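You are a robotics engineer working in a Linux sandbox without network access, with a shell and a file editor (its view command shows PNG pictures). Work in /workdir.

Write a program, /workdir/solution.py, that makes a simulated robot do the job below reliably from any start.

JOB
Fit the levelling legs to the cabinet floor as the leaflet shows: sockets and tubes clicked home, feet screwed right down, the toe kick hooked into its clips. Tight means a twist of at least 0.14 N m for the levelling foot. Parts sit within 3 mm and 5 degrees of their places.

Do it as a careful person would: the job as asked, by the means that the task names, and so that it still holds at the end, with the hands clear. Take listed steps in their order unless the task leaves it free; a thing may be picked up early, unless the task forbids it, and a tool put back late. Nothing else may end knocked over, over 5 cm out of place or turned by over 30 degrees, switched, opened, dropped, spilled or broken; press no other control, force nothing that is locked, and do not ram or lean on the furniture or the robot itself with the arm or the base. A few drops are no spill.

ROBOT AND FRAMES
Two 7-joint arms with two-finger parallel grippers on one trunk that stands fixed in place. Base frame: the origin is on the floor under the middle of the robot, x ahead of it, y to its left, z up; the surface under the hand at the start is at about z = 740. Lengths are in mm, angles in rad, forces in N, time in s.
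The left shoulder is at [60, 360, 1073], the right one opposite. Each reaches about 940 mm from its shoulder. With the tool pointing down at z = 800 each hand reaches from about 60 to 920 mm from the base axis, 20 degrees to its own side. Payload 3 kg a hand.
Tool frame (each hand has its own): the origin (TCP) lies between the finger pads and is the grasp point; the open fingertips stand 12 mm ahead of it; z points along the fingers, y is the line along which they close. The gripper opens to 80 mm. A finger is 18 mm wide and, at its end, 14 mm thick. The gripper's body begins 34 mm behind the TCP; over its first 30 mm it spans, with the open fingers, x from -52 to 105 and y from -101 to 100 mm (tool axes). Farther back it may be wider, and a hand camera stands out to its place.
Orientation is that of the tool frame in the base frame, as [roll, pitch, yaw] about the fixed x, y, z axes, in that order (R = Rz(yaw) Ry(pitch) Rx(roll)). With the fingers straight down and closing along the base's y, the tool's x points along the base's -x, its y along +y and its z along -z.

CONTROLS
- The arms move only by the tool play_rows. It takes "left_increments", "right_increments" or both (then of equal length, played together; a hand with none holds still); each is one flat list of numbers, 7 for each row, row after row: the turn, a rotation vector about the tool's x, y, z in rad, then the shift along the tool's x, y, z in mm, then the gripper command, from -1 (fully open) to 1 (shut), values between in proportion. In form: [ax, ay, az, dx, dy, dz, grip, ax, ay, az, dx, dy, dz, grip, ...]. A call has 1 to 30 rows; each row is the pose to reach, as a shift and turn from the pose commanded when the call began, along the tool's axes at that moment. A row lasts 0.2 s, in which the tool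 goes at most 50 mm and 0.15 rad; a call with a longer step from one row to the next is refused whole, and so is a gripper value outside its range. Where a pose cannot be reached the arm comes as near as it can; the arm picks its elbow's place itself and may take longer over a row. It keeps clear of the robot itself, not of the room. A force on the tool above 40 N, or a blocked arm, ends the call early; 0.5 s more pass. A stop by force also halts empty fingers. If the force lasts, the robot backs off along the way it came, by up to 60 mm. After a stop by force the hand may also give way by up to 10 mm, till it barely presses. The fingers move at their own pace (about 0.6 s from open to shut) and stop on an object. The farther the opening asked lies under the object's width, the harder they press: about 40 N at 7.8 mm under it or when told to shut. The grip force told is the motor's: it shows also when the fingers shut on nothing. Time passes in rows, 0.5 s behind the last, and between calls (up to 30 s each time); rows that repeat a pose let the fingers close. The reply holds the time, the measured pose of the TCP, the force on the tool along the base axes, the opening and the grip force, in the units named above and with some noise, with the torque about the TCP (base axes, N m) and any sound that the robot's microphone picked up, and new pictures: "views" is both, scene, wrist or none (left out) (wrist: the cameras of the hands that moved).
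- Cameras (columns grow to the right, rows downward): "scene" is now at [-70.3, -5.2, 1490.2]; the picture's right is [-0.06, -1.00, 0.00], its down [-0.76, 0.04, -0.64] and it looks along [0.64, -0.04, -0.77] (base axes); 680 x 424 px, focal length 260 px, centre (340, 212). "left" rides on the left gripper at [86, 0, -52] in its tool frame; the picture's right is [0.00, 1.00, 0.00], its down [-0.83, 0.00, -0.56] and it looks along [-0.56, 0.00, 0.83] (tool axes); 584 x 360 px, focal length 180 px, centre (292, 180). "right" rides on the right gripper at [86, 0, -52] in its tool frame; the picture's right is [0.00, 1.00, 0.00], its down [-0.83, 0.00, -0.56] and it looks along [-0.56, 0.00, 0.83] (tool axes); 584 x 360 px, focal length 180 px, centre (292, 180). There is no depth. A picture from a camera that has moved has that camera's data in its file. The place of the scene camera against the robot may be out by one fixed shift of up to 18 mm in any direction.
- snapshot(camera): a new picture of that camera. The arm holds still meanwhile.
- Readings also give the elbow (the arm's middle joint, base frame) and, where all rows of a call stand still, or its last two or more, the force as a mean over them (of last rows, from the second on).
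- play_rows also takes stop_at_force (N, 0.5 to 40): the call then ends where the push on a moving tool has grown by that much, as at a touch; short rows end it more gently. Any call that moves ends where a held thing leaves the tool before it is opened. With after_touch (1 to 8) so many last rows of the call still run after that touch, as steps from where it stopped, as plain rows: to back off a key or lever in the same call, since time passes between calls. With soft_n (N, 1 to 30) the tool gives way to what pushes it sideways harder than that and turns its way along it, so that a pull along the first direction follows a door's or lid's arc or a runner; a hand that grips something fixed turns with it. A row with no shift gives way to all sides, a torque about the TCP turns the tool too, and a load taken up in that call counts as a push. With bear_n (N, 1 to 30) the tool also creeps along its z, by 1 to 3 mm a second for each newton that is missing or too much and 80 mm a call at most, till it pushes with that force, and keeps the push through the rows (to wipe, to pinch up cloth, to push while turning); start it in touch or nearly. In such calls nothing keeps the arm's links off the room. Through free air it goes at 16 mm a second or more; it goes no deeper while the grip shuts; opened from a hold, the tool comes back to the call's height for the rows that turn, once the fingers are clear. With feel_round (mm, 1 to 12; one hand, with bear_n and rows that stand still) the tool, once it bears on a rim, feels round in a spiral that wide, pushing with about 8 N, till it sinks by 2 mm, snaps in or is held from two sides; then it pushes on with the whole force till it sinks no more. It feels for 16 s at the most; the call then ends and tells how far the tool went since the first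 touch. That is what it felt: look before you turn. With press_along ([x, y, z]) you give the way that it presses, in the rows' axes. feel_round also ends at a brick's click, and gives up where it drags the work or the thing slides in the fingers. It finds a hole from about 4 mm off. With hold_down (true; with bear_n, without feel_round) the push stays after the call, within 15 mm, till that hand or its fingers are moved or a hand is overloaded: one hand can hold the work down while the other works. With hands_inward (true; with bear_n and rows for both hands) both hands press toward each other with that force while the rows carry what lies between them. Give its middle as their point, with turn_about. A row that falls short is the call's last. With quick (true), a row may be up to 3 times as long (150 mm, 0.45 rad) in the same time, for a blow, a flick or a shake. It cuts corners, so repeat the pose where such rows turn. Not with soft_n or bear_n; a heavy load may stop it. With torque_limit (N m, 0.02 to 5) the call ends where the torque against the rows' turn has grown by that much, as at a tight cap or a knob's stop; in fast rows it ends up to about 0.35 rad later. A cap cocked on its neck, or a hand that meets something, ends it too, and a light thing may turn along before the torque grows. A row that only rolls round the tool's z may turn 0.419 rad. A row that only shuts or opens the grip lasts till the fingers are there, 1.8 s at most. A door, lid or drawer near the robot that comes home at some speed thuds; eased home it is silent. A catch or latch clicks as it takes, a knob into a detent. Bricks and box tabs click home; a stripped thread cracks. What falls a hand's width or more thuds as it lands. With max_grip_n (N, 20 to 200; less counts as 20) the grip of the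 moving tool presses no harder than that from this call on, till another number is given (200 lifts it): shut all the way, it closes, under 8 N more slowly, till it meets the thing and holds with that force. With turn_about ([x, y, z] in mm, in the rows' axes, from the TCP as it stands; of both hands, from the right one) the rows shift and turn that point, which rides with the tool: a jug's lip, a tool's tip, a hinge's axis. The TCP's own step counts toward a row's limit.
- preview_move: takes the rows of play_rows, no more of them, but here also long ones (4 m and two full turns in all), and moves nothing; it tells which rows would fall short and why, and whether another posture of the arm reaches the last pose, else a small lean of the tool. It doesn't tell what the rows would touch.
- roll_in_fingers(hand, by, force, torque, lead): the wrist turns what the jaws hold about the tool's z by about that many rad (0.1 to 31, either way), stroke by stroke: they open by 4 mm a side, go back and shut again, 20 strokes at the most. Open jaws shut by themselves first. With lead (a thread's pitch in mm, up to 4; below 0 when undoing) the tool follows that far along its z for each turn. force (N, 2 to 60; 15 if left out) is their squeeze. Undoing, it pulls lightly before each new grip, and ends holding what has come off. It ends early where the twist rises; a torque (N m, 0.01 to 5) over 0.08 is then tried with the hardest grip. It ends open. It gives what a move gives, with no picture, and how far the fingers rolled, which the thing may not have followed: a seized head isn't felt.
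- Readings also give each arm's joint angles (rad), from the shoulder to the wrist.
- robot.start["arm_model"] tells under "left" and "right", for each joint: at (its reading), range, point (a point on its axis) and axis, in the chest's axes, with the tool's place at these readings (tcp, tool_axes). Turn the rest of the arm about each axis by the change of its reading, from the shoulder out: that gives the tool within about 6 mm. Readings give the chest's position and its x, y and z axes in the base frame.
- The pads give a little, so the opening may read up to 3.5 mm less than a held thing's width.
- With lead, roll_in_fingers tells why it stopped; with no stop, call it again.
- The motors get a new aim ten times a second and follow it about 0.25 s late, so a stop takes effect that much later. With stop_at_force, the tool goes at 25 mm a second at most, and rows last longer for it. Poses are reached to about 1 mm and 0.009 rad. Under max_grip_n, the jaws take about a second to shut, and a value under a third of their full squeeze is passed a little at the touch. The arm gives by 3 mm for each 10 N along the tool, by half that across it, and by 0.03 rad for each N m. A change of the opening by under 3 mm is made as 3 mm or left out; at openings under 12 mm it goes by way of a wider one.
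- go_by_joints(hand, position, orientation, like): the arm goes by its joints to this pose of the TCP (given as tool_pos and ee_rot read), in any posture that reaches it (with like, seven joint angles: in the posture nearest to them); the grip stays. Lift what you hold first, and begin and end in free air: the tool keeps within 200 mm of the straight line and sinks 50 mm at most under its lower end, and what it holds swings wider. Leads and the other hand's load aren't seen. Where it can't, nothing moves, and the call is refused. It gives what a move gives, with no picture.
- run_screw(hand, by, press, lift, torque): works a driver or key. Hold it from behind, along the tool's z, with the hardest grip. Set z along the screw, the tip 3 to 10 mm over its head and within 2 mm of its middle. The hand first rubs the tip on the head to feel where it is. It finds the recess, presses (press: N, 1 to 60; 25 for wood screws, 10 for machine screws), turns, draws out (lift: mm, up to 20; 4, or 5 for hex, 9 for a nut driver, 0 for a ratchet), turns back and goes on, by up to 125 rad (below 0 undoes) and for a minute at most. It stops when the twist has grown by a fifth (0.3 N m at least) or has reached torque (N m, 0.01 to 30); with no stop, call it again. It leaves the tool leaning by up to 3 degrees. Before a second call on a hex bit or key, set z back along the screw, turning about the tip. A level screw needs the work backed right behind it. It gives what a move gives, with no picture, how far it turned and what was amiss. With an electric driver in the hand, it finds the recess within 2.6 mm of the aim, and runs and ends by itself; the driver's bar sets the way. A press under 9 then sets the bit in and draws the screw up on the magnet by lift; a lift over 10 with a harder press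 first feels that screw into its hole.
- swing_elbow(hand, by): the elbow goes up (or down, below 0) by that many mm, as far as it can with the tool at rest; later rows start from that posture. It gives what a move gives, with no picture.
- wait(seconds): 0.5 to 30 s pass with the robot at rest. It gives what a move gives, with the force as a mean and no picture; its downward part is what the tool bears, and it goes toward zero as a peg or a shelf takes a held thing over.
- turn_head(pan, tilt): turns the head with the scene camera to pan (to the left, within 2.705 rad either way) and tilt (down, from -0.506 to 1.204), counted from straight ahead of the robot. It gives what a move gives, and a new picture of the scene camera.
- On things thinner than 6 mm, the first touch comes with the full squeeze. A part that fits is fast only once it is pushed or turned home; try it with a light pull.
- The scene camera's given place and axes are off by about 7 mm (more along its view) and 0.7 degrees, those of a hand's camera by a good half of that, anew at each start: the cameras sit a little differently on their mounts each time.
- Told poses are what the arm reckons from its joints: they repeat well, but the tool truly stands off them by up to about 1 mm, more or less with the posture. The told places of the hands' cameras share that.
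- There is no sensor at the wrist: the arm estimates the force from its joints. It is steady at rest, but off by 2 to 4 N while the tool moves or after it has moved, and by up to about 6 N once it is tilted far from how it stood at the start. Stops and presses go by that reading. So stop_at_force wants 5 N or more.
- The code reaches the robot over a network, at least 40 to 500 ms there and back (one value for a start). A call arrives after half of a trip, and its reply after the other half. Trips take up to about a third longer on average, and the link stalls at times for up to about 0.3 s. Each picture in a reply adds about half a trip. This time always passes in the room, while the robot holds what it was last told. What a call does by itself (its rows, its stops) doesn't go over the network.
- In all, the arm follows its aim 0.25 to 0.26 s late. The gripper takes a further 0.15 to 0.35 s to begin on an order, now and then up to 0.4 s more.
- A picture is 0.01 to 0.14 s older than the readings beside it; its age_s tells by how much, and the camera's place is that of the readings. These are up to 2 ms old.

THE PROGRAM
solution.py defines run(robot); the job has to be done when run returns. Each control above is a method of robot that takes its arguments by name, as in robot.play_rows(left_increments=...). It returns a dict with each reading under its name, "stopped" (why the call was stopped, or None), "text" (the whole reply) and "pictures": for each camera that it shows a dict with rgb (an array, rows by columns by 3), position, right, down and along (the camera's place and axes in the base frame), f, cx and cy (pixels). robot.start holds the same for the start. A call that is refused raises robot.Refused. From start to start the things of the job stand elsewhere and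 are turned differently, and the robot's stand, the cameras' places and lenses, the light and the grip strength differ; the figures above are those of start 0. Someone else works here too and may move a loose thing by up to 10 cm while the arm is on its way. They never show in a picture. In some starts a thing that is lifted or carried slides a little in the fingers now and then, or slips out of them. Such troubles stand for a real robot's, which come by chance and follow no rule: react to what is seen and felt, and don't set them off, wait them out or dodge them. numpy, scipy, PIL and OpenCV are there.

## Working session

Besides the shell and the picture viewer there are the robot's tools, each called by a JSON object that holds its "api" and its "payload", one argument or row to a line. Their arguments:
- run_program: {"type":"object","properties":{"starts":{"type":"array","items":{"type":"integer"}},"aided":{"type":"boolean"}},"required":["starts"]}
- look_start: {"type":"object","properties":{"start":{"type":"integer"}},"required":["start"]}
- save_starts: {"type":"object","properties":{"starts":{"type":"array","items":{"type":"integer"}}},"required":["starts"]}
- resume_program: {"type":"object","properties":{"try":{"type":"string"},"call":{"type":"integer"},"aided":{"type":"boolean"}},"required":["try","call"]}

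Start 0 reads:
time: 0.0
left_tool_pos: [514.8, 335.0, 1021.3]
left_ee_rot: [-3.141, 0.0, 3.141]
left_ft_force: [0.0, 0.0, 0.0]
left_torque: [0.0, 0.0, 0.0]
left_width: 79.9
left_gripper_force: 0.1
left_joint angles: [-0.003, -0.213, 0.058, 2.445, 0.016, 0.909, 0.044]
left_elbow: [74.0, 355.0, 1399.0]
right_tool_pos: [530.3, -93.9, 1042.6]
right_ee_rot: [-3.141, 0.0, 3.141]
right_ft_force: [0.0, 0.0, 0.0]
right_torque: [0.0, 0.0, 0.0]
right_width: 79.9
right_gripper_force: 0.0
right_joint angles: [0.377, 0.007, 0.138, 2.136, 0.0, 0.997, 0.515]
right_elbow: [134.1, -318.9, 1388.0]
chest position: [-0.0, 0.1, 1073.0]
chest axes: [[1.0, 0.0, 0.0], [0.0, 1.0, 0.0], [0.0, 0.0, 1.0]]
head pan, tilt: [-0.056, 0.873]
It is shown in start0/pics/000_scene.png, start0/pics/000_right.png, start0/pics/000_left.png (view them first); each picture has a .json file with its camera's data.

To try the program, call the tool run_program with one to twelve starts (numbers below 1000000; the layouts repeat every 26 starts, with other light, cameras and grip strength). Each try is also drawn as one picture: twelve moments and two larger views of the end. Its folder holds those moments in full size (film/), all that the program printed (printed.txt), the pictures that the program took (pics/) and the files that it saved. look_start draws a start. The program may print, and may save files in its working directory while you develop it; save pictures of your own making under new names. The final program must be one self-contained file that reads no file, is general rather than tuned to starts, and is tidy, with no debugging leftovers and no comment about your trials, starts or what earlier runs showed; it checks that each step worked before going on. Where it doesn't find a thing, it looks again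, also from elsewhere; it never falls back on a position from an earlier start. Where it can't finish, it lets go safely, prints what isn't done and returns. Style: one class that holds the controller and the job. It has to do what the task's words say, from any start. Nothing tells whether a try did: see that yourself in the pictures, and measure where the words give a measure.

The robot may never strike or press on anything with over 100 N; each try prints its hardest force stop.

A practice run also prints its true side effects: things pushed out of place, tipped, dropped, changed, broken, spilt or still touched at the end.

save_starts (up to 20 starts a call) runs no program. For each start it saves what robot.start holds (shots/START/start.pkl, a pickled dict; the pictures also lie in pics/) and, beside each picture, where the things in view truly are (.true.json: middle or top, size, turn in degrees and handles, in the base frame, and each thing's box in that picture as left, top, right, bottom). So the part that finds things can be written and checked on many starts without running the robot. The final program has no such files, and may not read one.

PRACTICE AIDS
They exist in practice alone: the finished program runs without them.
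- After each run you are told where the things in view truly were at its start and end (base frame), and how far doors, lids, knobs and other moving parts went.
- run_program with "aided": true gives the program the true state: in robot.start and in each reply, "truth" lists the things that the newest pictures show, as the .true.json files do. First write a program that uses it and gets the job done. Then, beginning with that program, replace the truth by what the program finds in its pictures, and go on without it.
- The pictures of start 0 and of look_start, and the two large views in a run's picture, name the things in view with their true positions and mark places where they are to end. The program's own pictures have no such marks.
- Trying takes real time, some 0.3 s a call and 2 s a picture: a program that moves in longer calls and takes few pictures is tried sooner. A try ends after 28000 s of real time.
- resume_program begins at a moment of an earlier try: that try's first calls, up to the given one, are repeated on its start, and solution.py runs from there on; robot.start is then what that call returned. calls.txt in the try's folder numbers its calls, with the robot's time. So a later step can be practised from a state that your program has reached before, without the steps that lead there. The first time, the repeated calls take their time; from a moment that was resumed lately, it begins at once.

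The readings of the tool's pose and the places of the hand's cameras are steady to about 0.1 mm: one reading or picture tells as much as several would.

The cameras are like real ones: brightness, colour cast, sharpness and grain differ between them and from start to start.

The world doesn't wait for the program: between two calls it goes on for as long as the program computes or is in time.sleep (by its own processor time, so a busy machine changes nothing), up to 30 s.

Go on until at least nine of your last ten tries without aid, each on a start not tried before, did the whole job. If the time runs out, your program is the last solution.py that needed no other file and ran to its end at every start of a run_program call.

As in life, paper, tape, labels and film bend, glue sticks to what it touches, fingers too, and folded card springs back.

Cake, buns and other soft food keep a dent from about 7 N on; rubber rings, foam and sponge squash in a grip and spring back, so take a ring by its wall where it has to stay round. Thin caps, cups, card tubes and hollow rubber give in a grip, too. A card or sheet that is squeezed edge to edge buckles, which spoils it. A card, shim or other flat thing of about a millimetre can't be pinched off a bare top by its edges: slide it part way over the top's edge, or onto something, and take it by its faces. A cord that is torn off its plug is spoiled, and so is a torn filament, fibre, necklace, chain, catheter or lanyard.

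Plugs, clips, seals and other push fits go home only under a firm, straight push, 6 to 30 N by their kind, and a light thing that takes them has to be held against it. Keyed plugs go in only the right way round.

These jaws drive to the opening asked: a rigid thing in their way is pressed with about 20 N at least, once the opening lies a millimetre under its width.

```bash
cd /workdir; ls -laR . | head -50; cat start0/pics/*.json; nproc; free -g; python3 -V
```

```text
.:
total 16
drwxr-xr-x  4 agent agent 4096 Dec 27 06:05 .
drwxr-xr-x 22 root  root  4096 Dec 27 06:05 ..
drwxr-xr-x  2 agent agent 4096 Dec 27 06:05 pics
drwxr-xr-x  3 agent agent 4096 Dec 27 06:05 start0

./pics:
total 8
drwxr-xr-x 2 agent agent 4096 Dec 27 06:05 .
drwxr-xr-x 4 agent agent 4096 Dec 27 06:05 ..

./start0:
total 12
drwxr-xr-x 3 agent agent 4096 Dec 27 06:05 .
drwxr-xr-x 4 agent agent 4096 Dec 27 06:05 ..
drwxr-xr-x 2 agent agent 4096 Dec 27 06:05 pics

./start0/pics:
total 1084
drwxr-xr-x 2 agent agent   4096 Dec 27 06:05 .
drwxr-xr-x 3 agent agent   4096 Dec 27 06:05 ..
-rw-r--r-- 1 agent agent    192 Jan  1  1970 000_left.json
-rw-r--r-- 1 agent agent 314839 Jan  1  1970 000_left.png
-rw-r--r-- 1 agent agent    193 Jan  1  1970 000_right.json
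-rw-r--r-- 1 agent agent 315410 Jan  1  1970 000_right.png
-rw-r--r-- 1 agent agent    196 Jan  1  1970 000_scene.json
-rw-r--r-- 1 agent agent 450791 Jan  1  1970 000_scene.png
{"position": [429.4, 335.1, 1072.8], "right": [-0.0014, 1.0, -0.0008], "down": [0.827, 0.0016, 0.5622], "along": [0.5622, 0.0001, -0.827], "f": 179.7, "cx": 292.0, "cy": 180.0, "age_s": 0.035}{"position": [445.6, -94.3, 1094.0], "right": [-0.0006, 1.0, 0.0002], "down": [0.8265, 0.0004, 0.5629], "along": [0.5629, 0.0005, -0.8266], "f": 179.7, "cx": 292.0, "cy": 180.0, "age_s": 0.021}{"position": [-70.3, -5.2, 1490.2], "right": [-0.0551, -0.9985, 0.0], "down": [-0.7643, 0.0422, -0.6434], "along": [0.6425, -0.0354, -0.7655], "f": 259.5, "cx": 340.0, "cy": 212.0, "age_s": 0.031}2
               total        used        free      shared  buff/cache   available
Mem:               3           0           3           0           0           3
Swap:              0           0           0
Python 3.13.15
```

View /workdir/start0/pics/000_scene.png

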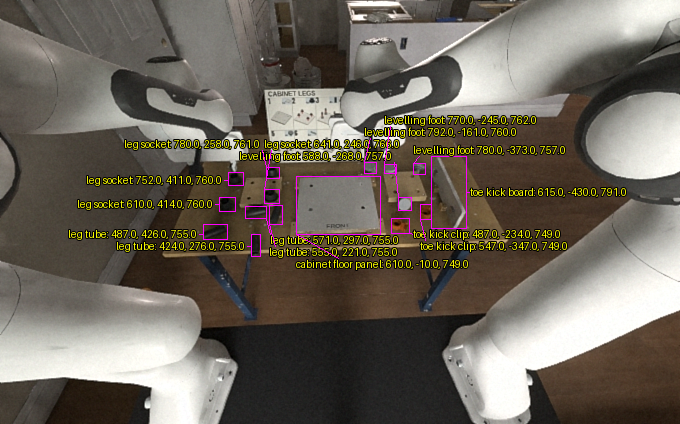

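View /workdir/start0/pics/000_right.png

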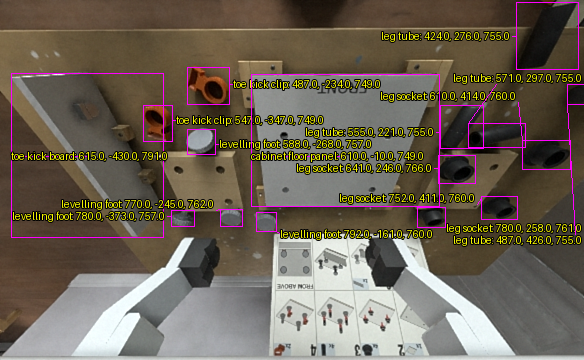

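View /workdir/start0/pics/000_left.png

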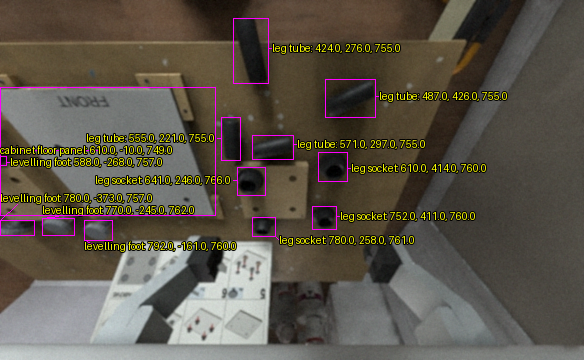

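{"api": "save_starts", "payload": {
  "starts": [0,1,2,3,4,5,6,7,8,9,10,11,12,13,14,15,16,17,18,19]
}}

```text
shots/0: start.pkl, pics/000_scene.true.json, pics/000_right.true.json, pics/000_left.true.json
shots/1: start.pkl, pics/000_scene.true.json, pics/000_right.true.json, pics/000_left.true.json
shots/2: start.pkl, pics/000_scene.true.json, pics/000_right.true.json, pics/000_left.true.json
shots/3: start.pkl, pics/000_scene.true.json, pics/000_right.true.json, pics/000_left.true.json
shots/4: start.pkl, pics/000_scene.true.json, pics/000_right.true.json, pics/000_left.true.json
shots/5: start.pkl, pics/000_scene.true.json, pics/000_right.true.json, pics/000_left.true.json
shots/6: start.pkl, pics/000_scene.true.json, pics/000_right.true.json, pics/000_left.true.json
shots/7: start.pkl, pics/000_scene.true.json, pics/000_right.true.json, pics/000_left.true.json
shots/8: start.pkl, pics/000_scene.true.json, pics/000_right.true.json, pics/000_left.true.json
shots/9: start.pkl, pics/000_scene.true.json, pics/000_right.true.json, pics/000_left.true.json
shots/10: start.pkl, pics/000_scene.true.json, pics/000_right.true.json, pics/000_left.true.json
shots/11: start.pkl, pics/000_scene.true.json, pics/000_right.true.json, pics/000_left.true.json
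shots/12: start.pkl, pics/000_scene.true.json, pics/000_right.true.json, pics/000_left.true.json
shots/13: start.pkl, pics/000_scene.true.json, pics/000_right.true.json, pics/000_left.true.json
shots/14: start.pkl, pics/000_scene.true.json, pics/000_right.true.json, pics/000_left.true.json
shots/15: start.pkl, pics/000_scene.true.json, pics/000_right.true.json, pics/000_left.true.json
shots/16: start.pkl, pics/000_scene.true.json, pics/000_right.true.json, pics/000_left.true.json
shots/17: start.pkl, pics/000_scene.true.json, pics/000_right.true.json, pics/000_left.true.json
shots/18: start.pkl, pics/000_scene.true.json, pics/000_right.true.json, pics/000_left.true.json
shots/19: start.pkl, pics/000_scene.true.json, pics/000_right.true.json, pics/000_left.true.json
```

```bash
cd /workdir; ls -R shots/0; cat shots/0/pics/000_scene.true.json; echo; python3 -c "
import pickle
d=pickle.load(open('shots/0/start.pkl','rb'))
for k,v in d.items():
    if k=='pictures':
        for c,p in v.items(): print(c,{a:(b if a!='rgb' else b.shape) for a,b in p.items()})
    else: print(k,':',v)
"; pip list 2>/dev/null
```

```text
shots/0:
pics
start.pkl

shots/0/pics:
000_left.json
000_left.png
000_left.true.json
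000_right.json
000_right.png
000_right.true.json
000_scene.json
000_scene.png
000_scene.true.json
{"time_s": 0.0, "things": [{"name": "toe kick clip", "centre": [487.0, -234.0, 749.0], "size": [40.0, 60.0, 18.0], "yaw": -31.0, "tilt": 0, "foot_top_z": [740.0, 758.0], "box": [391, 218, 409, 233]}, {"name": "toe kick clip", "centre": [547.0, -347.0, 749.0], "size": [40.0, 60.0, 18.0], "yaw": 72.0, "tilt": 0, "foot_top_z": [740.0, 758.0], "box": [420, 204, 431, 219]}, {"name": "toe kick board", "centre": [615.0, -430.0, 791.0], "size": [300.0, 22.0, 92.0], "yaw": 0.0, "tilt": 0, "foot_top_z": [745.0, 837.0], "box": [431, 156, 466, 228]}, {"name": "leg socket", "centre": [610.0, 414.0, 760.0], "size": [58.0, 58.0, 41.0], "yaw": -52.0, "tilt": 0, "foot_top_z": [740.0, 781.0], "box": [219, 197, 235, 211]}, {"name": "leg tube", "centre": [571.0, 297.0, 755.0], "size": [30.0, 30.0, 72.0], "yaw": 104.0, "tilt": 90, "foot_top_z": [740.0, 770.0], "box": [245, 206, 266, 218]}, {"name": "levelling foot", "centre": [588.0, -268.0, 757.0], "size": [49.0, 49.0, 40.0], "yaw": -154.0, "tilt": 59, "foot_top_z": [722.0, 792.0], "box": [398, 197, 411, 210]}, {"name": "leg socket", "centre": [641.0, 246.0, 766.0], "size": [58.0, 58.0, 41.0], "yaw": -90.0, "tilt": 0, "foot_top_z": [746.0, 787.0], "box": [264, 189, 279, 203]}, {"name": "leg tube", "centre": [424.0, 276.0, 755.0], "size": [30.0, 30.0, 72.0], "yaw": 9.0, "tilt": 90, "foot_top_z": [740.0, 770.0], "box": [251, 234, 260, 256]}, {"name": "levelling foot", "centre": [792.0, -161.0, 760.0], "size": [49.0, 49.0, 40.0], "yaw": -77.0, "tilt": 0, "foot_top_z": [740.0, 780.0], "box": [364, 162, 376, 173]}, {"name": "leg socket", "centre": [752.0, 411.0, 760.0], "size": [58.0, 58.0, 41.0], "yaw": 44.0, "tilt": 0, "foot_top_z": [740.0, 781.0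], "box": [228, 172, 243, 185]}, {"name": "leg tube", "centre": [555.0, 221.0, 755.0], "size": [30.0, 30.0, 72.0], "yaw": 172.0, "tilt": 90, "foot_top_z": [740.0, 770.0], "box": [269, 205, 282, 224]}, {"name": "levelling foot", "centre": [770.0, -245.0, 762.0], "size": [49.0, 49.0, 40.0], "yaw": -123.0, "tilt": 6, "foot_top_z": [739.0, 785.0], "box": [384, 164, 396, 173]}, {"name": "leg socket", "centre": [780.0, 258.0, 761.0], "size": [58.0, 58.0, 41.0], "yaw": -2.0, "tilt": 15, "foot_top_z": [734.0, 789.0], "box": [266, 167, 279, 178]}, {"name": "leg tube", "centre": [487.0, 426.0, 755.0], "size": [30.0, 30.0, 72.0], "yaw": -64.0, "tilt": 90, "foot_top_z": [740.0, 770.0], "box": [203, 224, 227, 239]}, {"name": "levelling foot", "centre": [780.0, -373.0, 757.0], "size": [49.0, 49.0, 40.0], "yaw": 103.0, "tilt": 59, "foot_top_z": [717.0, 796.0], "box": [413, 163, 425, 174]}, {"name": "cabinet floor panel", "centre": [610.0, -10.0, 749.0], "size": [300.0, 280.0, 18.0], "yaw": -90.0, "tilt": 0, "foot_top_z": [740.0, 758.0], "box": [296, 176, 380, 234]}]}
stopped : None
text : time: 0.0
left_tool_pos: [514.8, 335.0, 1021.3]
left_ee_rot: [-3.141, 0.0, 3.141]
left_ft_force: [0.0, 0.0, 0.0]
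left_torque: [0.0, 0.0, 0.0]
left_width: 79.9
left_gripper_force: 0.1
left_joint angles: [-0.003, -0.213, 0.058, 2.445, 0.016, 0.909, 0.044]
left_elbow: [74.0, 355.0, 1399.0]
right_tool_pos: [530.3, -93.9, 1042.6]
right_ee_rot: [-3.141, 0.0, 3.141]
right_ft_force: [0.0, 0.0, 0.0]
right_torque: [0.0, 0.0, 0.0]
right_width: 79.9
right_gripper_force: 0.0
right_joint angles: [0.377, 0.007, 0.138, 2.136, 0.0, 0.997, 0.515]
right_elbow: [134.1, -318.9, 1388.0]
chest position: [-0.0, 0.1, 1073.0]
chest axes: [[1.0, 0.0, 0.0], [0.0, 1.0, 0.0], [0.0, 0.0, 1.0]]
head pan, tilt: [-0.056, 0.873]
time : 0.0
left_tool_pos : [514.8, 335.0, 1021.3]
left_ee_rot : [-3.141, 0.0, 3.141]
left_ft_force : [0.0, 0.0, 0.0]
left_torque : [0.0, 0.0, 0.0]
left_width : 79.9
left_gripper_force : 0.1
left_joint angles : [-0.003, -0.213, 0.058, 2.445, 0.016, 0.909, 0.044]
left_elbow : [74.0, 355.0, 1399.0]
right_tool_pos : [530.3, -93.9, 1042.6]
right_ee_rot : [-3.141, 0.0, 3.141]
right_ft_force : [0.0, 0.0, 0.0]
right_torque : [0.0, 0.0, 0.0]
right_width : 79.9
right_gripper_force : 0.0
right_joint angles : [0.377, 0.007, 0.138, 2.136, 0.0, 0.997, 0.515]
right_elbow : [134.1, -318.9, 1388.0]
chest position : [-0.0, 0.1, 1073.0]
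chest axes : [[1.0, 0.0, 0.0], [0.0, 1.0, 0.0], [0.0, 0.0, 1.0]]
head pan, tilt : [-0.056, 0.873]
scene {'position': array([ -70.3,   -5.2, 1490.2]), 'right': array([-0.0551, -0.9985,  0.    ]), 'down': array([-0.7643,  0.0422, -0.6434]), 'along': array([ 0.6425, -0.0354, -0.7655]), 'f': 259.5, 'cx': 340.0, 'cy': 212.0, 'age_s': 0.031, 'rgb': (424, 680, 3)}
right {'position': array([ 445.6,  -94.3, 1094. ]), 'right': array([-6.e-04,  1.e+00,  2.e-04]), 'down': array([8.265e-01, 4.000e-04, 5.629e-01]), 'along': array([ 5.629e-01,  5.000e-04, -8.266e-01]), 'f': 179.7, 'cx': 292.0, 'cy': 180.0, 'age_s': 0.021, 'rgb': (360, 584, 3)}
left {'position': array([ 429.4,  335.1, 1072.8]), 'right': array([-1.4e-03,  1.0e+00, -8.0e-04]), 'down': array([0.827 , 0.0016, 0.5622]), 'along': array([ 5.622e-01,  1.000e-04, -8.270e-01]), 'f': 179.7, 'cx': 292.0, 'cy': 180.0, 'age_s': 0.035, 'rgb': (360, 584, 3)}
arm_model : {'left': {'at': [-0.00384, -0.21363, 0.0576, 2.44573, 0.01553, 0.90949, 0.04294], 'range': [[-2.86234, 2.86234], [-1.72788, 1.72788], [-2.86234, 2.86234], [0.10472, 3.03687], [-2.86234, 2.86234], [-0.57596, 3.12414], [-3.64774, 2.07694]], 'point': [[60.0, 360.0, 0.0], [60.0, 360.0, 0.0], [-7.0, 359.7, 308.8], [73.5, 355.3, 326.3], [426.8, 338.9, 155.5], [426.8, 338.9, 155.5], [514.7, 335.1, 48.4]], 'axis': [[0.0, 0.0, -1.0], [-0.0039, 1.0, 0.0], [0.212, 0.0008, -0.9773], [0.0523, 0.9986, 0.0122], [-0.7883, 0.0338, 0.6143], [0.0428, 0.9991, -0.0001], [0.0003, 0.0001, 1.0]], 'slides': [False, False, False, False, False, False, False], 'tcp': [514.7, 335.1, -51.6], 'tool_axes': [[-1.0, -0.0003, 0.0003], [-0.0003, 1.0, -0.0001], [-0.0003, -0.0001, -1.0]]}, 'right': {'at': [0.37717, 0.0075, 0.13736, 2.13611, -0.00052, 0.99746, 0.51522], 'range': [[-2.86234, 2.86234], [-1.72788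, 1.72788], [-2.86234, 2.86234], [0.10472, 3.03687], [-2.86234, 2.86234], [-0.57596, 3.12414], [-3.64774, 2.07694]], 'point': [[60.0, -360.0, 0.0], [60.0, -360.0, 0.0], [62.2, -359.1, 316.0], [134.0, -318.5, 315.4], [453.8, -137.6, 176.6], [453.8, -137.6, 176.6], [530.4, -94.2, 69.7]], 'axis': [[0.0, 0.0, 1.0], [-0.3683, 0.9297, 0.0], [0.0069, 0.0027, 1.0], [-0.4921, 0.8706, 0.001], [0.7314, 0.414, -0.5419], [-0.4923, 0.8704, 0.0006], [0.0003, 0.0009, -1.0]], 'slides': [False, False, False, False, False, False, False], 'tcp': [530.5, -94.1, -30.3], 'tool_axes': [[-1.0, 0.0004, -0.0003], [0.0004, 1.0, 0.0009], [0.0003, 0.0009, -1.0]]}}
```

```bash
cd /workdir; mkdir -p tmp; python3 -c "
import cv2
for s in [0,2]:
    im=cv2.imread(f'shots/{s}/pics/000_scene.png')
    cv2.imwrite(f'tmp/s{s}_scene.png',cv2.resize(im[60:300,130:550],None,fx=3.5,fy=3.5,interpolation=cv2.INTER_CUBIC))
    im=cv2.imread(f'shots/{s}/pics/000_right.png')
    cv2.imwrite(f'tmp/s{s}_right.png',cv2.resize(im[::-1,::-1],None,fx=2.5,fy=2.5,interpolation=cv2.INTER_CUBIC))
"
```

```text
(no output)
```

View /workdir/tmp/s2_scene.png

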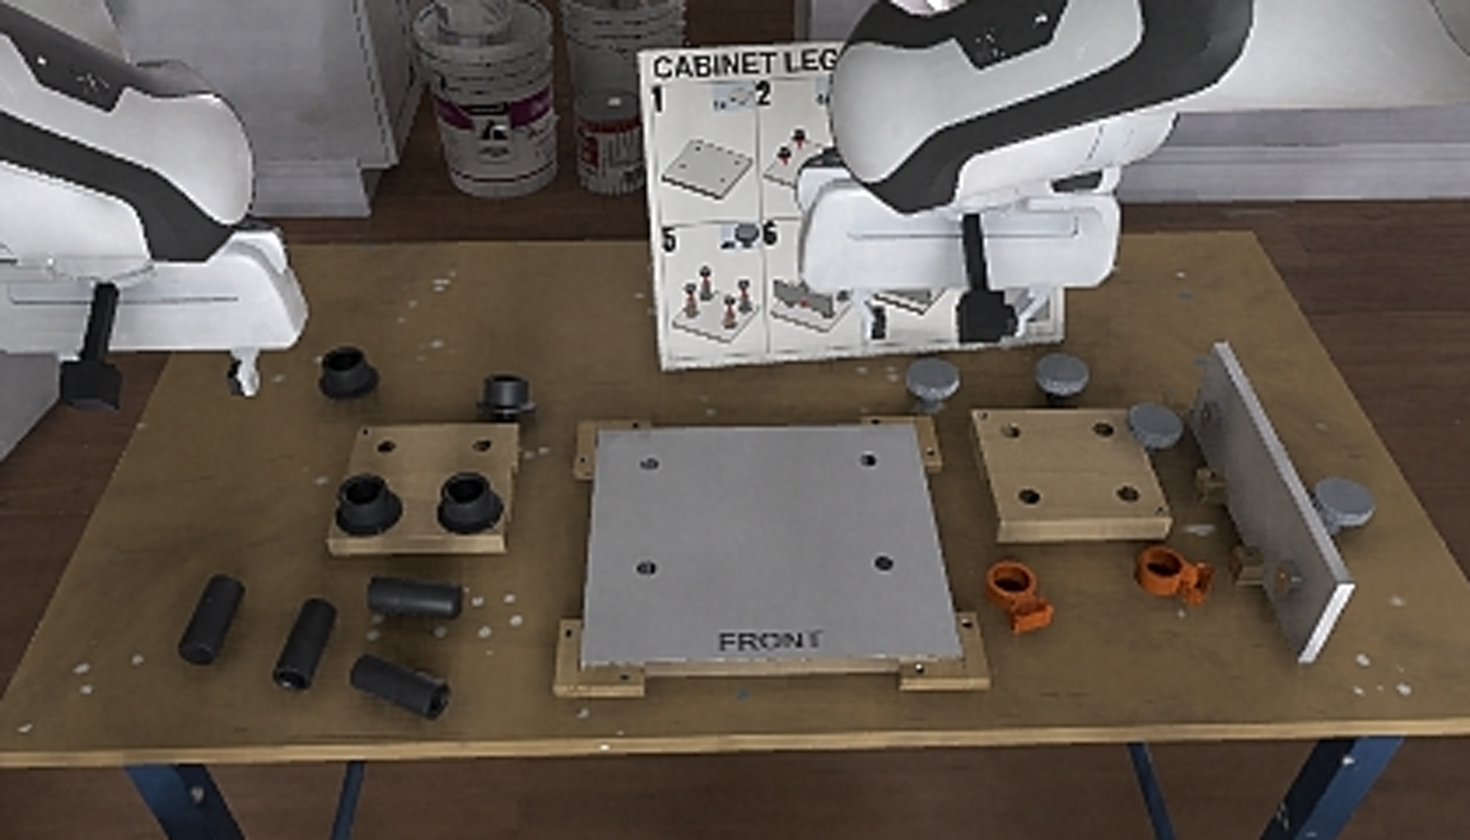

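View /workdir/tmp/s0_right.png

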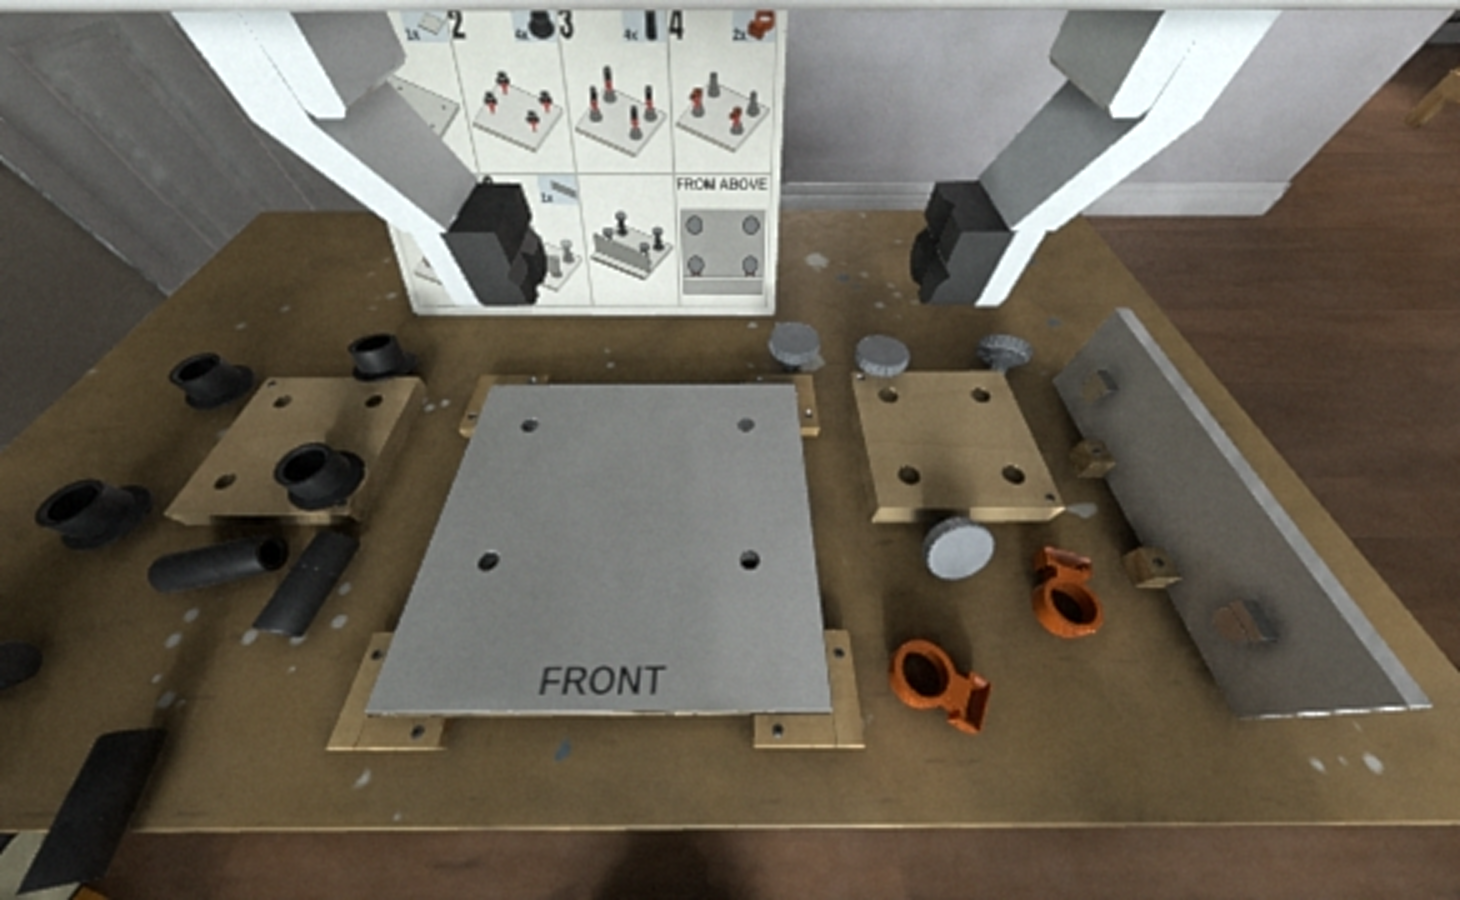

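{"api": "save_starts", "payload": {
  "starts": [20,21,22,23,24,25,26,27,28,29,30,31,32,33,34,35,36,37,38,39]
}}

```text
shots/20: start.pkl, pics/000_scene.true.json, pics/000_right.true.json, pics/000_left.true.json
shots/21: start.pkl, pics/000_scene.true.json, pics/000_right.true.json, pics/000_left.true.json
shots/22: start.pkl, pics/000_scene.true.json, pics/000_right.true.json, pics/000_left.true.json
shots/23: start.pkl, pics/000_scene.true.json, pics/000_right.true.json, pics/000_left.true.json
shots/24: start.pkl, pics/000_scene.true.json, pics/000_right.true.json, pics/000_left.true.json
shots/25: start.pkl, pics/000_scene.true.json, pics/000_right.true.json, pics/000_left.true.json
shots/26: start.pkl, pics/000_scene.true.json, pics/000_right.true.json, pics/000_left.true.json
shots/27: start.pkl, pics/000_scene.true.json, pics/000_right.true.json, pics/000_left.true.json
shots/28: start.pkl, pics/000_scene.true.json, pics/000_right.true.json, pics/000_left.true.json
shots/29: start.pkl, pics/000_scene.true.json, pics/000_right.true.json, pics/000_left.true.json
shots/30: start.pkl, pics/000_scene.true.json, pics/000_right.true.json, pics/000_left.true.json
shots/31: start.pkl, pics/000_scene.true.json, pics/000_right.true.json, pics/000_left.true.json
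shots/32: start.pkl, pics/000_scene.true.json, pics/000_right.true.json, pics/000_left.true.json
shots/33: start.pkl, pics/000_scene.true.json, pics/000_right.true.json, pics/000_left.true.json
shots/34: start.pkl, pics/000_scene.true.json, pics/000_right.true.json, pics/000_left.true.json
shots/35: start.pkl, pics/000_scene.true.json, pics/000_right.true.json, pics/000_left.true.json
shots/36: start.pkl, pics/000_scene.true.json, pics/000_right.true.json, pics/000_left.true.json
shots/37: start.pkl, pics/000_scene.true.json, pics/000_right.true.json, pics/000_left.true.json
shots/38: start.pkl, pics/000_scene.true.json, pics/000_right.true.json, pics/000_left.true.json
shots/39: start.pkl, pics/000_scene.true.json, pics/000_right.true.json, pics/000_left.true.json
```

```bash
cd /workdir; cat > lay.py <<'E'
import json,pickle,sys
def things(s):
    d={}
    for c in ['scene','left','right']:
        for t in json.load(open(f'shots/{s}/pics/000_{c}.true.json'))['things']:
            d[(t['name'],tuple(t['centre']))]=t
    return [d[k] for k in sorted(d)]
if __name__=='__main__':
  for s in map(int,sys.argv[1:]):
    st=pickle.load(open(f'shots/{s}/start.pkl','rb'))
    print('==',s,st['left_tool_pos'],st['right_tool_pos'])
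    last=None
    for t in things(s):
        if t['name']!=last: print('\n  ' if last else '  ',t['name'][-8:],end=': '); last=t['name']
        print('(%d %d %d y%d t%d)'%(*t['centre'],t['yaw'],t['tilt']),end=' ')
    print()
E
python3 lay.py $(seq 11 28)
```

```text
== 11 [483.3, 299.1, 1063.3] [535.3, -144.3, 991.1]
   or panel: (610 -60 749 y-90 t0) 
   g socket: (641 196 766 y-90 t0) (703 382 760 y161 t0) (729 196 766 y-90 t0) (729 284 766 y-90 t0) 
   leg tube: (448 195 755 y-111 t90) (541 226 755 y30 t90) (548 140 755 y10 t90) (569 298 776 y-87 t0) 
   ing foot: (557 -572 760 y163 t0) (641 -384 763 y-90 t0) (847 -383 760 y58 t0) (877 -240 760 y57 t0) 
   ck board: (615 -480 791 y0 t0) 
   ick clip: (514 -408 749 y-174 t0) (539 -259 749 y74 t0) 
== 12 [549.9, 288.3, 986.8] [589.1, -273.0, 1022.7]
   or panel: (660 -160 749 y-90 t0) 
   g socket: (528 260 760 y110 t0) (691 96 766 y-90 t0) (779 96 766 y-90 t0) (783 250 760 y-103 t0) 
   leg tube: (511 92 755 y94 t90) (582 101 776 y-107 t0) (601 40 755 y14 t90) (617 176 755 y-156 t90) 
   ing foot: (475 -396 760 y-143 t0) (552 -674 760 y-34 t0) (829 -409 760 y169 t0) (883 -509 760 y-97 t0) 
   ck board: (665 -580 791 y0 t0) 
   ick clip: (568 -481 749 y176 t0) (618 -379 749 y-80 t0) 
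== 13 [608.1, 271.4, 1024.1] [542.0, -163.0, 1025.0]
   or panel: (610 -110 749 y-90 t0) 
   g socket: (641 82 761 y-96 t30) (641 234 766 y-90 t0) (724 83 761 y-79 t30) (799 240 761 y-92 t30) 
   leg tube: (478 172 755 y109 t90) (540 78 755 y86 t90) (553 243 755 y-180 t90) (568 128 755 y-53 t90) 
   ing foot: (641 -346 763 y-90 t0) (683 -618 760 y-86 t0) (801 -71 760 y109 t0) (861 -394 760 y36 t0) 
   ck board: (615 -530 791 y0 t0) 
   ick clip: (472 -370 749 y92 t0) (561 -403 749 y157 t0) 
== 14 [424.7, 392.5, 982.9] [668.3, -8.2, 1008.3]
   or panel: (610 90 749 y-90 t0) 
   g socket: (538 535 760 y71 t0) (641 346 766 y-90 t0) (741 519 760 y24 t0) (782 351 761 y79 t30) 
   leg tube: (464 388 755 y37 t90) (490 321 755 y0 t90) (567 364 755 y88 t90) (588 435 776 y-103 t0) 
   ing foot: (535 -105 760 y13 t0) (570 -423 760 y-34 t0) (713 -290 757 y0 t59) (798 -78 760 y99 t0) 
   ck board: (615 -330 791 y0 t0) 
   ick clip: (453 -116 749 y-53 t0) (576 -225 749 y-112 t0) 
== 15 [495.5, 310.0, 1054.4] [517.1, -96.8, 991.6]
   or panel: (610 -60 749 y-90 t0) 
   g socket: (641 196 766 y-90 t0) (641 284 766 y-90 t0) (764 333 761 y-63 t30) (785 191 761 y-78 t30) 
   leg tube: (489 271 755 y-162 t90) (500 178 755 y-4 t90) (525 365 755 y-9 t90) (577 213 755 y-95 t90) 
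   ing foot: (552 -304 760 y6 t0) (592 -409 760 y103 t0) (807 -359 760 y-86 t0) (817 -172 760 y-111 t0) 
   ck board: (615 -480 791 y0 t0) 
   ick clip: (452 -297 749 y-79 t0) (493 -418 749 y47 t0) 
== 16 [499.4, 270.2, 1002.9] [671.2, -174.6, 1080.7]
   or panel: (660 -60 749 y-90 t0) 
   g socket: (691 196 766 y-90 t0) (691 284 766 y-90 t0) (773 340 761 y-97 t30) (847 187 760 y12 t0) 
   leg tube: (489 215 755 y114 t90) (562 167 755 y-125 t90) (603 264 755 y-5 t90) (652 133 755 y-5 t90) 
   ing foot: (512 -410 760 y102 t0) (718 -549 760 y-44 t0) (852 -182 760 y-124 t0) (857 -39 760 y129 t0) 
   ck board: (665 -480 791 y0 t0) 
   ick clip: (506 -260 749 y-99 t0) (621 -328 749 y-30 t0) 
== 17 [465.5, 278.9, 1050.4] [644.3, -271.7, 1009.8]
   or panel: (660 -110 749 y-90 t0) 
   g socket: (691 146 766 y-90 t0) (691 234 766 y-90 t0) (734 321 760 y-92 t0) (779 146 766 y-90 t0) 
   leg tube: (512 99 755 y-65 t90) (526 182 755 y8 t90) (553 303 755 y-172 t90) (619 149 755 y78 t90) 
   ing foot: (499 -469 760 y-2 t0) (635 -329 760 y-147 t0) (846 -342 760 y-27 t0) (866 -108 760 y59 t0) 
   ck board: (665 -530 791 y0 t0) 
   ick clip: (552 -357 749 y-11 t0) (573 -458 749 y-164 t0) 
== 18 [482.9, 353.9, 1084.4] [557.4, -132.6, 1007.4]
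   or panel: (660 -10 749 y-90 t0) 
   g socket: (691 246 766 y-90 t0) (691 334 766 y-90 t0) (779 334 766 y-90 t0) (785 182 761 y-27 t30) 
   leg tube: (486 266 755 y-168 t90) (593 218 755 y164 t90) (602 323 755 y149 t90) (769 442 755 y-164 t90) 
   ing foot: (614 -357 760 y-128 t0) (841 -239 760 y129 t0) (848 -46 760 y-18 t0) (908 -337 760 y155 t0) 
   ck board: (665 -430 791 y0 t0) 
   ick clip: (520 -254 749 y-87 t0) (614 -235 749 y26 t0) 
== 19 [505.9, 399.2, 993.2] [480.8, -63.9, 993.7]
   or panel: (610 -10 749 y-90 t0) 
   g socket: (634 183 761 y-16 t30) (641 334 766 y-90 t0) (760 195 761 y-147 t30) (791 321 761 y61 t30) 
   leg tube: (466 338 755 y-110 t90) (479 194 755 y-22 t90) (492 255 755 y-2 t90) (560 305 776 y-101 t0) 
   ing foot: (586 -324 760 y-88 t0) (812 -243 760 y-95 t0) (834 -382 760 y-130 t0) (928 -211 760 y-2 t0) 
   ck board: (615 -430 791 y0 t0) 
   ick clip: (473 -211 749 y44 t0) (480 -293 749 y-82 t0) 
== 20 [431.0, 320.4, 1020.8] [590.6, -124.7, 1081.9]
   or panel: (660 -10 749 y-90 t0) 
   g socket: (639 445 760 y-164 t0) (691 246 766 y-90 t0) (739 430 761 y31 t30) (779 246 766 y-90 t0) 
   leg tube: (520 288 755 y-14 t90) (547 181 755 y-10 t90) (594 300 755 y-136 t90) (600 239 755 y-121 t90) 
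   ing foot: (605 -237 760 y-30 t0) (850 -147 760 y119 t0) (856 5 760 y-161 t0) (894 -363 760 y-64 t0) 
   ck board: (665 -430 791 y0 t0) 
   ick clip: (506 -219 749 y125 t0) (591 -322 749 y-73 t0) 
== 21 [480.3, 235.8, 1086.5] [648.5, -127.7, 1042.0]
   or panel: (610 -60 749 y-90 t0) 
   g socket: (641 196 766 y-90 t0) (687 351 760 y-145 t0) (788 144 761 y-119 t30) (889 203 760 y44 t0) 
   leg tube: (484 135 755 y-20 t90) (496 251 755 y-166 t90) (514 192 755 y-23 t90) (578 270 755 y-67 t90) 
   ing foot: (600 -564 760 y-56 t0) (770 -401 762 y10 t6) (786 -284 760 y41 t0) (801 -104 760 y86 t0) 
   ck board: (615 -480 791 y0 t0) 
   ick clip: (471 -280 749 y-103 t0) (557 -376 749 y72 t0) 
== 22 [454.8, 416.3, 1041.5] [659.9, -44.4, 1019.3]
   or panel: (610 -10 749 y-90 t0) 
   g socket: (641 246 766 y-90 t0) (659 396 760 y163 t0) (773 394 761 y-122 t30) (873 293 760 y-80 t0) 
   leg tube: (460 334 755 y-48 t90) (513 218 755 y168 t90) (552 412 755 y161 t90) (586 250 755 y-88 t90) 
   ing foot: (502 -531 760 y64 t0) (543 -348 760 y0 t0) (729 -246 763 y-90 t0) (808 -141 760 y89 t0) 
   ck board: (615 -430 791 y0 t0) 
   ick clip: (439 -292 749 y174 t0) (524 -237 749 y71 t0) 
== 23 [465.9, 290.7, 984.6] [634.4, -160.4, 1077.7]
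   or panel: (610 -10 749 y-90 t0) 
   g socket: (641 246 766 y-90 t0) (641 334 766 y-90 t0) (782 398 761 y-5 t30) (830 243 760 y61 t0) 
   leg tube: (496 206 755 y-55 t90) (513 339 755 y153 t90) (532 430 755 y38 t90) (565 256 776 y-77 t0) 
   ing foot: (562 -243 760 y-18 t0) (757 -511 760 y128 t0) (792 -206 760 y75 t0) (845 -297 760 y-98 t0) 
   ck board: (615 -430 791 y0 t0) 
   ick clip: (466 -235 749 y175 t0) (475 -339 749 y-171 t0) 
== 24 [470.5, 456.4, 1036.4] [484.2, -35.7, 1070.2]
   or panel: (610 90 749 y-90 t0) 
   g socket: (669 494 761 y-152 t30) (686 289 761 y-53 t30) (763 506 760 y115 t0) (791 302 761 y18 t30) 
   leg tube: (438 348 755 y-95 t90) (521 475 755 y-2 t90) (552 309 755 y178 t90) (565 396 755 y13 t90) 
   ing foot: (595 -234 760 y-62 t0) (641 -146 763 y-90 t0) (797 -248 760 y52 t0) (819 0 760 y40 t0) 
   ck board: (615 -330 791 y0 t0) 
   ick clip: (500 -230 749 y42 t0) (562 -118 749 y172 t0) 
== 25 [408.2, 391.4, 1021.3] [482.7, -45.8, 988.3]
   or panel: (610 40 749 y-90 t0) 
   g socket: (641 296 766 y-90 t0) (642 441 761 y-150 t30) (729 296 766 y-90 t0) (739 450 760 y-169 t0) 
   leg tube: (441 254 755 y-156 t90) (475 387 755 y-55 t90) (558 252 755 y-21 t90) (573 334 755 y64 t90) 
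   ing foot: (586 -265 757 y-85 t59) (741 -154 762 y179 t7) (753 -494 760 y127 t0) (781 -269 757 y66 t59) 
   ck board: (615 -380 791 y0 t0) 
   ick clip: (475 -178 749 y-12 t0) (556 -154 749 y-77 t0) 
== 26 [543.1, 418.1, 983.6] [480.4, -65.8, 1038.1]
   or panel: (610 -10 749 y-90 t0) 
   g socket: (610 414 760 y-52 t0) (641 246 766 y-90 t0) (752 411 760 y44 t0) (780 258 761 y-2 t15) 
   leg tube: (424 276 755 y9 t90) (487 426 755 y-64 t90) (555 221 755 y172 t90) (571 297 755 y104 t90) 
   ing foot: (588 -268 757 y-154 t59) (770 -245 762 y-123 t6) (780 -373 757 y103 t59) (792 -161 760 y-77 t0) 
   ck board: (615 -430 791 y0 t0) 
   ick clip: (487 -234 749 y-31 t0) (547 -347 749 y72 t0) 
== 27 [494.1, 281.6, 1008.8] [568.8, -97.9, 981.4]
   or panel: (660 -10 749 y-90 t0) 
   g socket: (691 334 766 y-90 t0) (710 186 761 y-73 t30) (809 444 760 y-98 t0) (936 207 760 y65 t0) 
   leg tube: (534 226 755 y145 t90) (577 318 755 y-138 t90) (602 458 755 y115 t90) (630 199 755 y102 t90) 
   ing foot: (776 -502 760 y-127 t0) (832 -229 760 y162 t0) (849 -317 760 y121 t0) (849 -141 760 y89 t0) 
   ck board: (665 -430 791 y0 t0) 
   ick clip: (544 -363 749 y-73 t0) (555 -274 749 y-5 t0) 
== 28 [501.7, 363.7, 1036.5] [641.6, -131.9, 984.8]
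   or panel: (660 -60 749 y-90 t0) 
   g socket: (691 196 766 y-90 t0) (691 284 766 y-90 t0) (844 180 761 y-129 t30) (884 340 760 y147 t0) 
   leg tube: (504 228 755 y64 t90) (548 309 755 y-5 t90) (575 390 755 y176 t90) (595 229 755 y-99 t90) 
   ing foot: (668 -564 760 y73 t0) (772 -425 762 y161 t5) (850 -232 760 y-161 t0) (854 -359 760 y-93 t0) 
   ck board: (665 -480 791 y0 t0) 
   ick clip: (589 -267 749 y-73 t0) (608 -404 749 y-31 t0) 
```

```bash
cd /workdir; cat > base.py <<'E'
import numpy as np, pickle, cv2
from scipy.spatial.transform import Rotation as Rot
def unit(v):
    v=np.asarray(v,float); return v/np.linalg.norm(v)
def frame(z,x):
    z=unit(z); x=np.asarray(x,float); x=unit(x-z*(x@z)); return np.column_stack([x,np.cross(z,x),z])
def down(yaw=0.0,pitch=0.0):
    "yaw: heading of the camera's look; pitch>0: fingers point forward"
    return Rot.from_euler('z',yaw).as_matrix()@Rot.from_euler('y',-pitch).as_matrix()@np.diag([-1.,1,-1])
class B:
    def __init__(s,robot):
        s.r=robot; s.last=robot.start; s.cmd={}; s.grip={'left':-1.,'right':-1.}; s.n=0; s.log=[]
        for h in s.grip: s.cmd[h]=s.pose(h)
    def pose(s,h):
        return np.array(s.last[h+'_tool_pos'],float),Rot.from_euler('xyz',s.last[h+'_ee_rot']).as_matrix()
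    def rows(s,h,poses,grip=None,views='none',**kw):
        p0,R0=s.cmd[h]; out=[]
        if grip is not None: s.grip[h]=grip
        for p,R in poses:
            out+= list(Rot.from_matrix(R0.T@R).as_rotvec())+list(R0.T@(p-p0))+[s.grip[h]]
        s.last=s.r.play_rows(**{h+'_increments':[float(x) for x in out]},views=views,**kw)
        pm,Rm=s.pose(h)
        if s.last['stopped'] or 'bear_n' in kw or 'soft_n' in kw: s.cmd[h]=(pm,Rm)
        else: s.cmd[h]=poses[-1]
        return s.last
    def line(s,h,p,R=None,step=40,astep=0.13,**kw):
        p0,R0=s.cmd[h]; p=np.array(p,float); R=R0 if R is None else R
        rv=Rot.from_matrix(R0.T@R).as_rotvec()
        n=max(1,int(np.ceil(max(np.linalg.norm(p-p0)/step,np.linalg.norm(rv)/astep))))
        P=[(p0+(p-p0)*i/n,R0@Rot.from_rotvec(rv*i/n).as_matrix()) for i in range(1,n+1)]
        for i in range(0,n,30):
            s.rows(h,P[i:i+30],**kw)
            if s.last['stopped']: print('stopped',s.last['stopped']); break
        e=np.linalg.norm(s.pose(h)[0]-p)
        if e>3 and not s.last['stopped']: print('short',e,s.last['text'][:300]); s.cmd[h]=s.pose(h)
        return s.last
    def snap(s,c,name=None):
        r=s.r.snapshot(camera=c); pic=r['pictures'][c]
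        s.log.append((name,c,pic,r.get('truth'),{k:v for k,v in s.last.items() if k not in('pictures','truth')}))
        return pic
    def save(s): pickle.dump(s.log,open('log.pkl','wb'))
E
cat > e1.py <<'E'
def look(b,h,target,d,name,yaw=0.,pitch=0.):
    R=down(yaw,pitch); cam=np.array([86,0,-52.]); al=np.array([-.56,0,.83])
    p=np.array(target,float)-R@(cam+al*d)
    b.line(h,p,R); b.snap(h,name); print(name,b.pose(h)[0],b.last[h+'_joint angles'],b.last[h+'_elbow'])
def run(robot):
    b=B(robot)
    print({k:type(v) for k,v in robot.start.items()})
    print([a for a in dir(robot) if not a.startswith('_')])
    b.line('right',[530,-300,1040])
    print(b.last['text'])
    b.snap('scene','scene')
    print(robot.turn_head(pan=0,tilt=0.65)['text'])
    b.line('right',[600,-60,1000],down(0,0.3)); b.snap('right','leaf0')
    b.line('right',[750,-60,980],down(0,0.3)); b.snap('right','leaf1')
    b.line('right',[790,-60,900],down(0,0.3)); b.snap('right','leaf2')
    b.line('right',[790,30,900],down(0,0.3)); b.snap('right','leaf3')
    b.line('right',[600,-200,950],down(0,0))
    look(b,'right',[487,-234,749],140,'clip0')
    look(b,'right',[547,-347,749],150,'clip1',yaw=-0.3)
    b.line('right',[520,-250,900],down(0,0))
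    look(b,'right',[588,-268,757],140,'foot0')
    look(b,'right',[780,-200,757],160,'foot1')
    look(b,'right',[780,-300,757],160,'foot2')
    b.line('right',[560,-250,950],down(0,0))
    b.line('right',[510,-330,880],down(-1.57,0)); b.snap('right','kick0')
    b.line('right',[510,-350,860],down(-1.57,0.4)); b.snap('right','kick1')
    b.line('right',[510,-430,900],down(-1.57,0.0)); b.snap('right','kick2')
    b.line('right',[530,-300,1040],down(0,0))
    look(b,'left',[641,246,766],140,'sock0')
    look(b,'left',[780,258,766],140,'sock1')
    look(b,'left',[610,414,766],140,'sock2')
    look(b,'left',[555,221,755],140,'tube0')
    look(b,'left',[571,297,755],140,'tube1',yaw=-1.3)
    look(b,'left',[580,90,758],140,'hole')
    b.save()
E
cat base.py e1.py > solution.py
```

```text
(no output)
```

{"api": "run_program", "payload": {
  "starts": [0],
  "aided": true
}}

```text
start 0: the program ran to its end; ended at 51 s after 43 calls; force stops 0; side effects: none; picture: runs/003_start0/film.png
truly, at the start (base frame, mm): toe kick clip middle [487.0, -234.0, 749.0], turned -31.0 degrees; toe kick clip middle [547.0, -347.0, 749.0], turned 72.0 degrees; toe kick board middle [615.0, -430.0, 791.0], turned 0.0 degrees; leg socket middle [610.0, 414.0, 760.0], turned -52.0 degrees; leg tube middle [571.0, 297.0, 755.0], turned 104.0 degrees; levelling foot middle [588.0, -268.0, 757.0], turned -154.0 degrees; leg socket middle [641.0, 246.0, 766.0], turned -90.0 degrees; leg tube middle [424.0, 276.0, 755.0], turned 9.0 degrees; levelling foot middle [792.0, -161.0, 760.0], turned -77.0 degrees; leg socket middle [752.0, 411.0, 760.0], turned 44.0 degrees; leg tube middle [555.0, 221.0, 755.0], turned 172.0 degrees; levelling foot middle [770.0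, -245.0, 762.0], turned -123.0 degrees; leg socket middle [780.0, 258.0, 761.0], turned -2.0 degrees; leg tube middle [487.0, 426.0, 755.0], turned -64.0 degrees; levelling foot middle [780.0, -373.0, 757.0], turned 103.0 degrees; cabinet floor panel middle [610.0, -10.0, 749.0], turned -90.0 degrees
truly, at the end (base frame, mm): toe kick clip middle [487.0, -234.0, 749.0], turned -31.0 degrees; toe kick clip middle [547.0, -347.0, 749.0], turned 72.0 degrees; toe kick board middle [615.0, -430.0, 791.0], turned 0.0 degrees; leg socket middle [610.0, 414.0, 760.0], turned -52.0 degrees; leg tube middle [571.0, 297.0, 755.0], turned 104.0 degrees; levelling foot middle [588.0, -268.0, 757.0], turned -154.0 degrees; leg socket middle [641.0, 246.0, 766.0], turned -90.0 degrees; leg tube middle [424.0, 276.0, 755.0], turned 9.0 degrees; levelling foot middle [792.0, -161.0, 760.0], turned -77.0 degrees; leg socket middle [752.0, 411.0, 760.0], turned 44.0 degrees; leg tube middle [555.0, 221.0, 755.0], turned 172.0 degrees; levelling foot middle [770.0, -245.0, 762.0], turned -123.0 degrees; leg socket middle [780.0, 258.0, 761.0], turned -2.0 degrees; leg tube middle [487.0, 426.0, 755.0], turned -64.0 degrees; levelling foot middle [780.0, -373.0, 757.0], turned 103.0 degrees; cabinet floor panel middle [610.0, -10.0, 749.0], turned -90.0 degrees
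0.03, 0.01, 0.03]
left_width: 79.9
left_gripper_force: 0.1
left_joint angles: [-0.003, -0.213, 0.058, 2.445, 0.016, 0.909, 0.044]
left_elbow: [74.0, 355.0, 1399.0]
right_tool_pos: [530.2, -300.1, 1040.0]
right_ee_rot: [3.138, 0.002, 3.142]
right_ft_force: [-0.5, 1.0, 0.0]
right_torque: [-0.2, 0.01, 0.12]
right_width: 79.9
right_gripper_force: 0.0
right_joint angles: [0.192, -0.183, -0.066, 2.363, -0.01, 0.96, 0.134]
right_elbow: [84.0, -361.1, 1398.8]
right joints allow a turn about the tool's z of: [1.92, -3.84]
chest position: [-0.0, 0.3, 1073.0]
chest axes: [[1.0, -0.0001, 0.0], [0.0001, 1.0, -0.0002], [0.0, 0.0002, 1.0]]
head pan, tilt: [-0.056, 0.873]
time: 3.3
left_tool_pos: [514.7, 335.1, 1021.3]
left_ee_rot: [-3.141, 0.0, 3.141]
left_ft_force: [0.0, 0.2, -0.1]
left_torque: [0.0, 0.03, 0.02]
left_width: 79.9
left_gripper_force: 0.0
left_joint angles: [-0.003, -0.213, 0.058, 2.445, 0.016, 0.909, 0.044]
left_elbow: [73.1, 355.0, 1399.1]
right_tool_pos: [530.0, -300.3, 1039.9]
right_ee_rot: [-3.142, 0.0, 3.141]
right_ft_force: [-0.9, 0.5, 0.1]
right_torque: [-0.16, -0.03, 0.11]
right_width: 79.9
right_gripper_force: 0.0
right_joint angles: [0.192, -0.183, -0.065, 2.363, -0.014, 0.962, 0.138]
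right_elbow: [84.0, -361.1, 1398.8]
chest position: [-0.0, 0.1, 1073.0]
chest axes: [[1.0, 0.0, 0.0], [0.0, 1.0, 0.0], [0.0, 0.0, 1.0]]
head pan, tilt: [0.002, 0.651]
clip0 [ 494.8 -233.5  813.5] [0.14, 0.265, 0.126, 2.546, -0.105, 0.332, 0.358] [219.0, -327.0, 1356.3]
clip1 [ 549.6 -347.4  821.4] [-0.014, 0.311, 0.037, 2.424, -0.009, 0.41, 0.325] [235.1, -360.0, 1348.9]
foot0 [ 595.6 -268.2  820.5] [0.066, 0.419, 0.096, 2.238, -0.084, 0.494, 0.234] [263.0, -338.0, 1328.0]
foot1 [ 776.6 -199.7  837.6] [0.154, 0.867, 0.089, 1.365, -0.086, 0.922, 0.267] [350.0, -307.9, 1214.9]
foot2 [ 776.2 -299.2  837.6] [0.023, 0.812, 0.077, 1.468, -0.07, 0.866, 0.122] [346.2, -347.0, 1230.9]
sock0 [647.8 245.5 830.3] [0.101, 0.515, 0.091, 2.028, -0.08, 0.606, 0.246] [285.1, 330.0, 1306.8]
sock1 [787.8 259.2 830.9] [0.082, 0.876, 0.075, 1.367, -0.072, 0.904, 0.175] [353.8, 329.9, 1212.0]
sock2 [618.7 413.2 830.1] [-0.148, 0.431, 0.052, 2.178, -0.042, 0.534, -0.065] [264.8, 385.9, 1326.0]
tube0 [563.4 221.9 819.2] [0.154, 0.379, 0.105, 2.314, -0.087, 0.452, 0.33] [249.9, 322.0, 1336.0]
tube1 [573.3 290.5 819.2] [-0.211, 0.391, 0.316, 2.325, -0.283, 0.457, -0.965] [254.2, 375.2, 1335.1]
hole [588.1  90.6 821.8] [0.358, 0.52, 0.112, 2.051, -0.101, 0.579, 0.545] [270.9, 270.9, 1306.1]
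```

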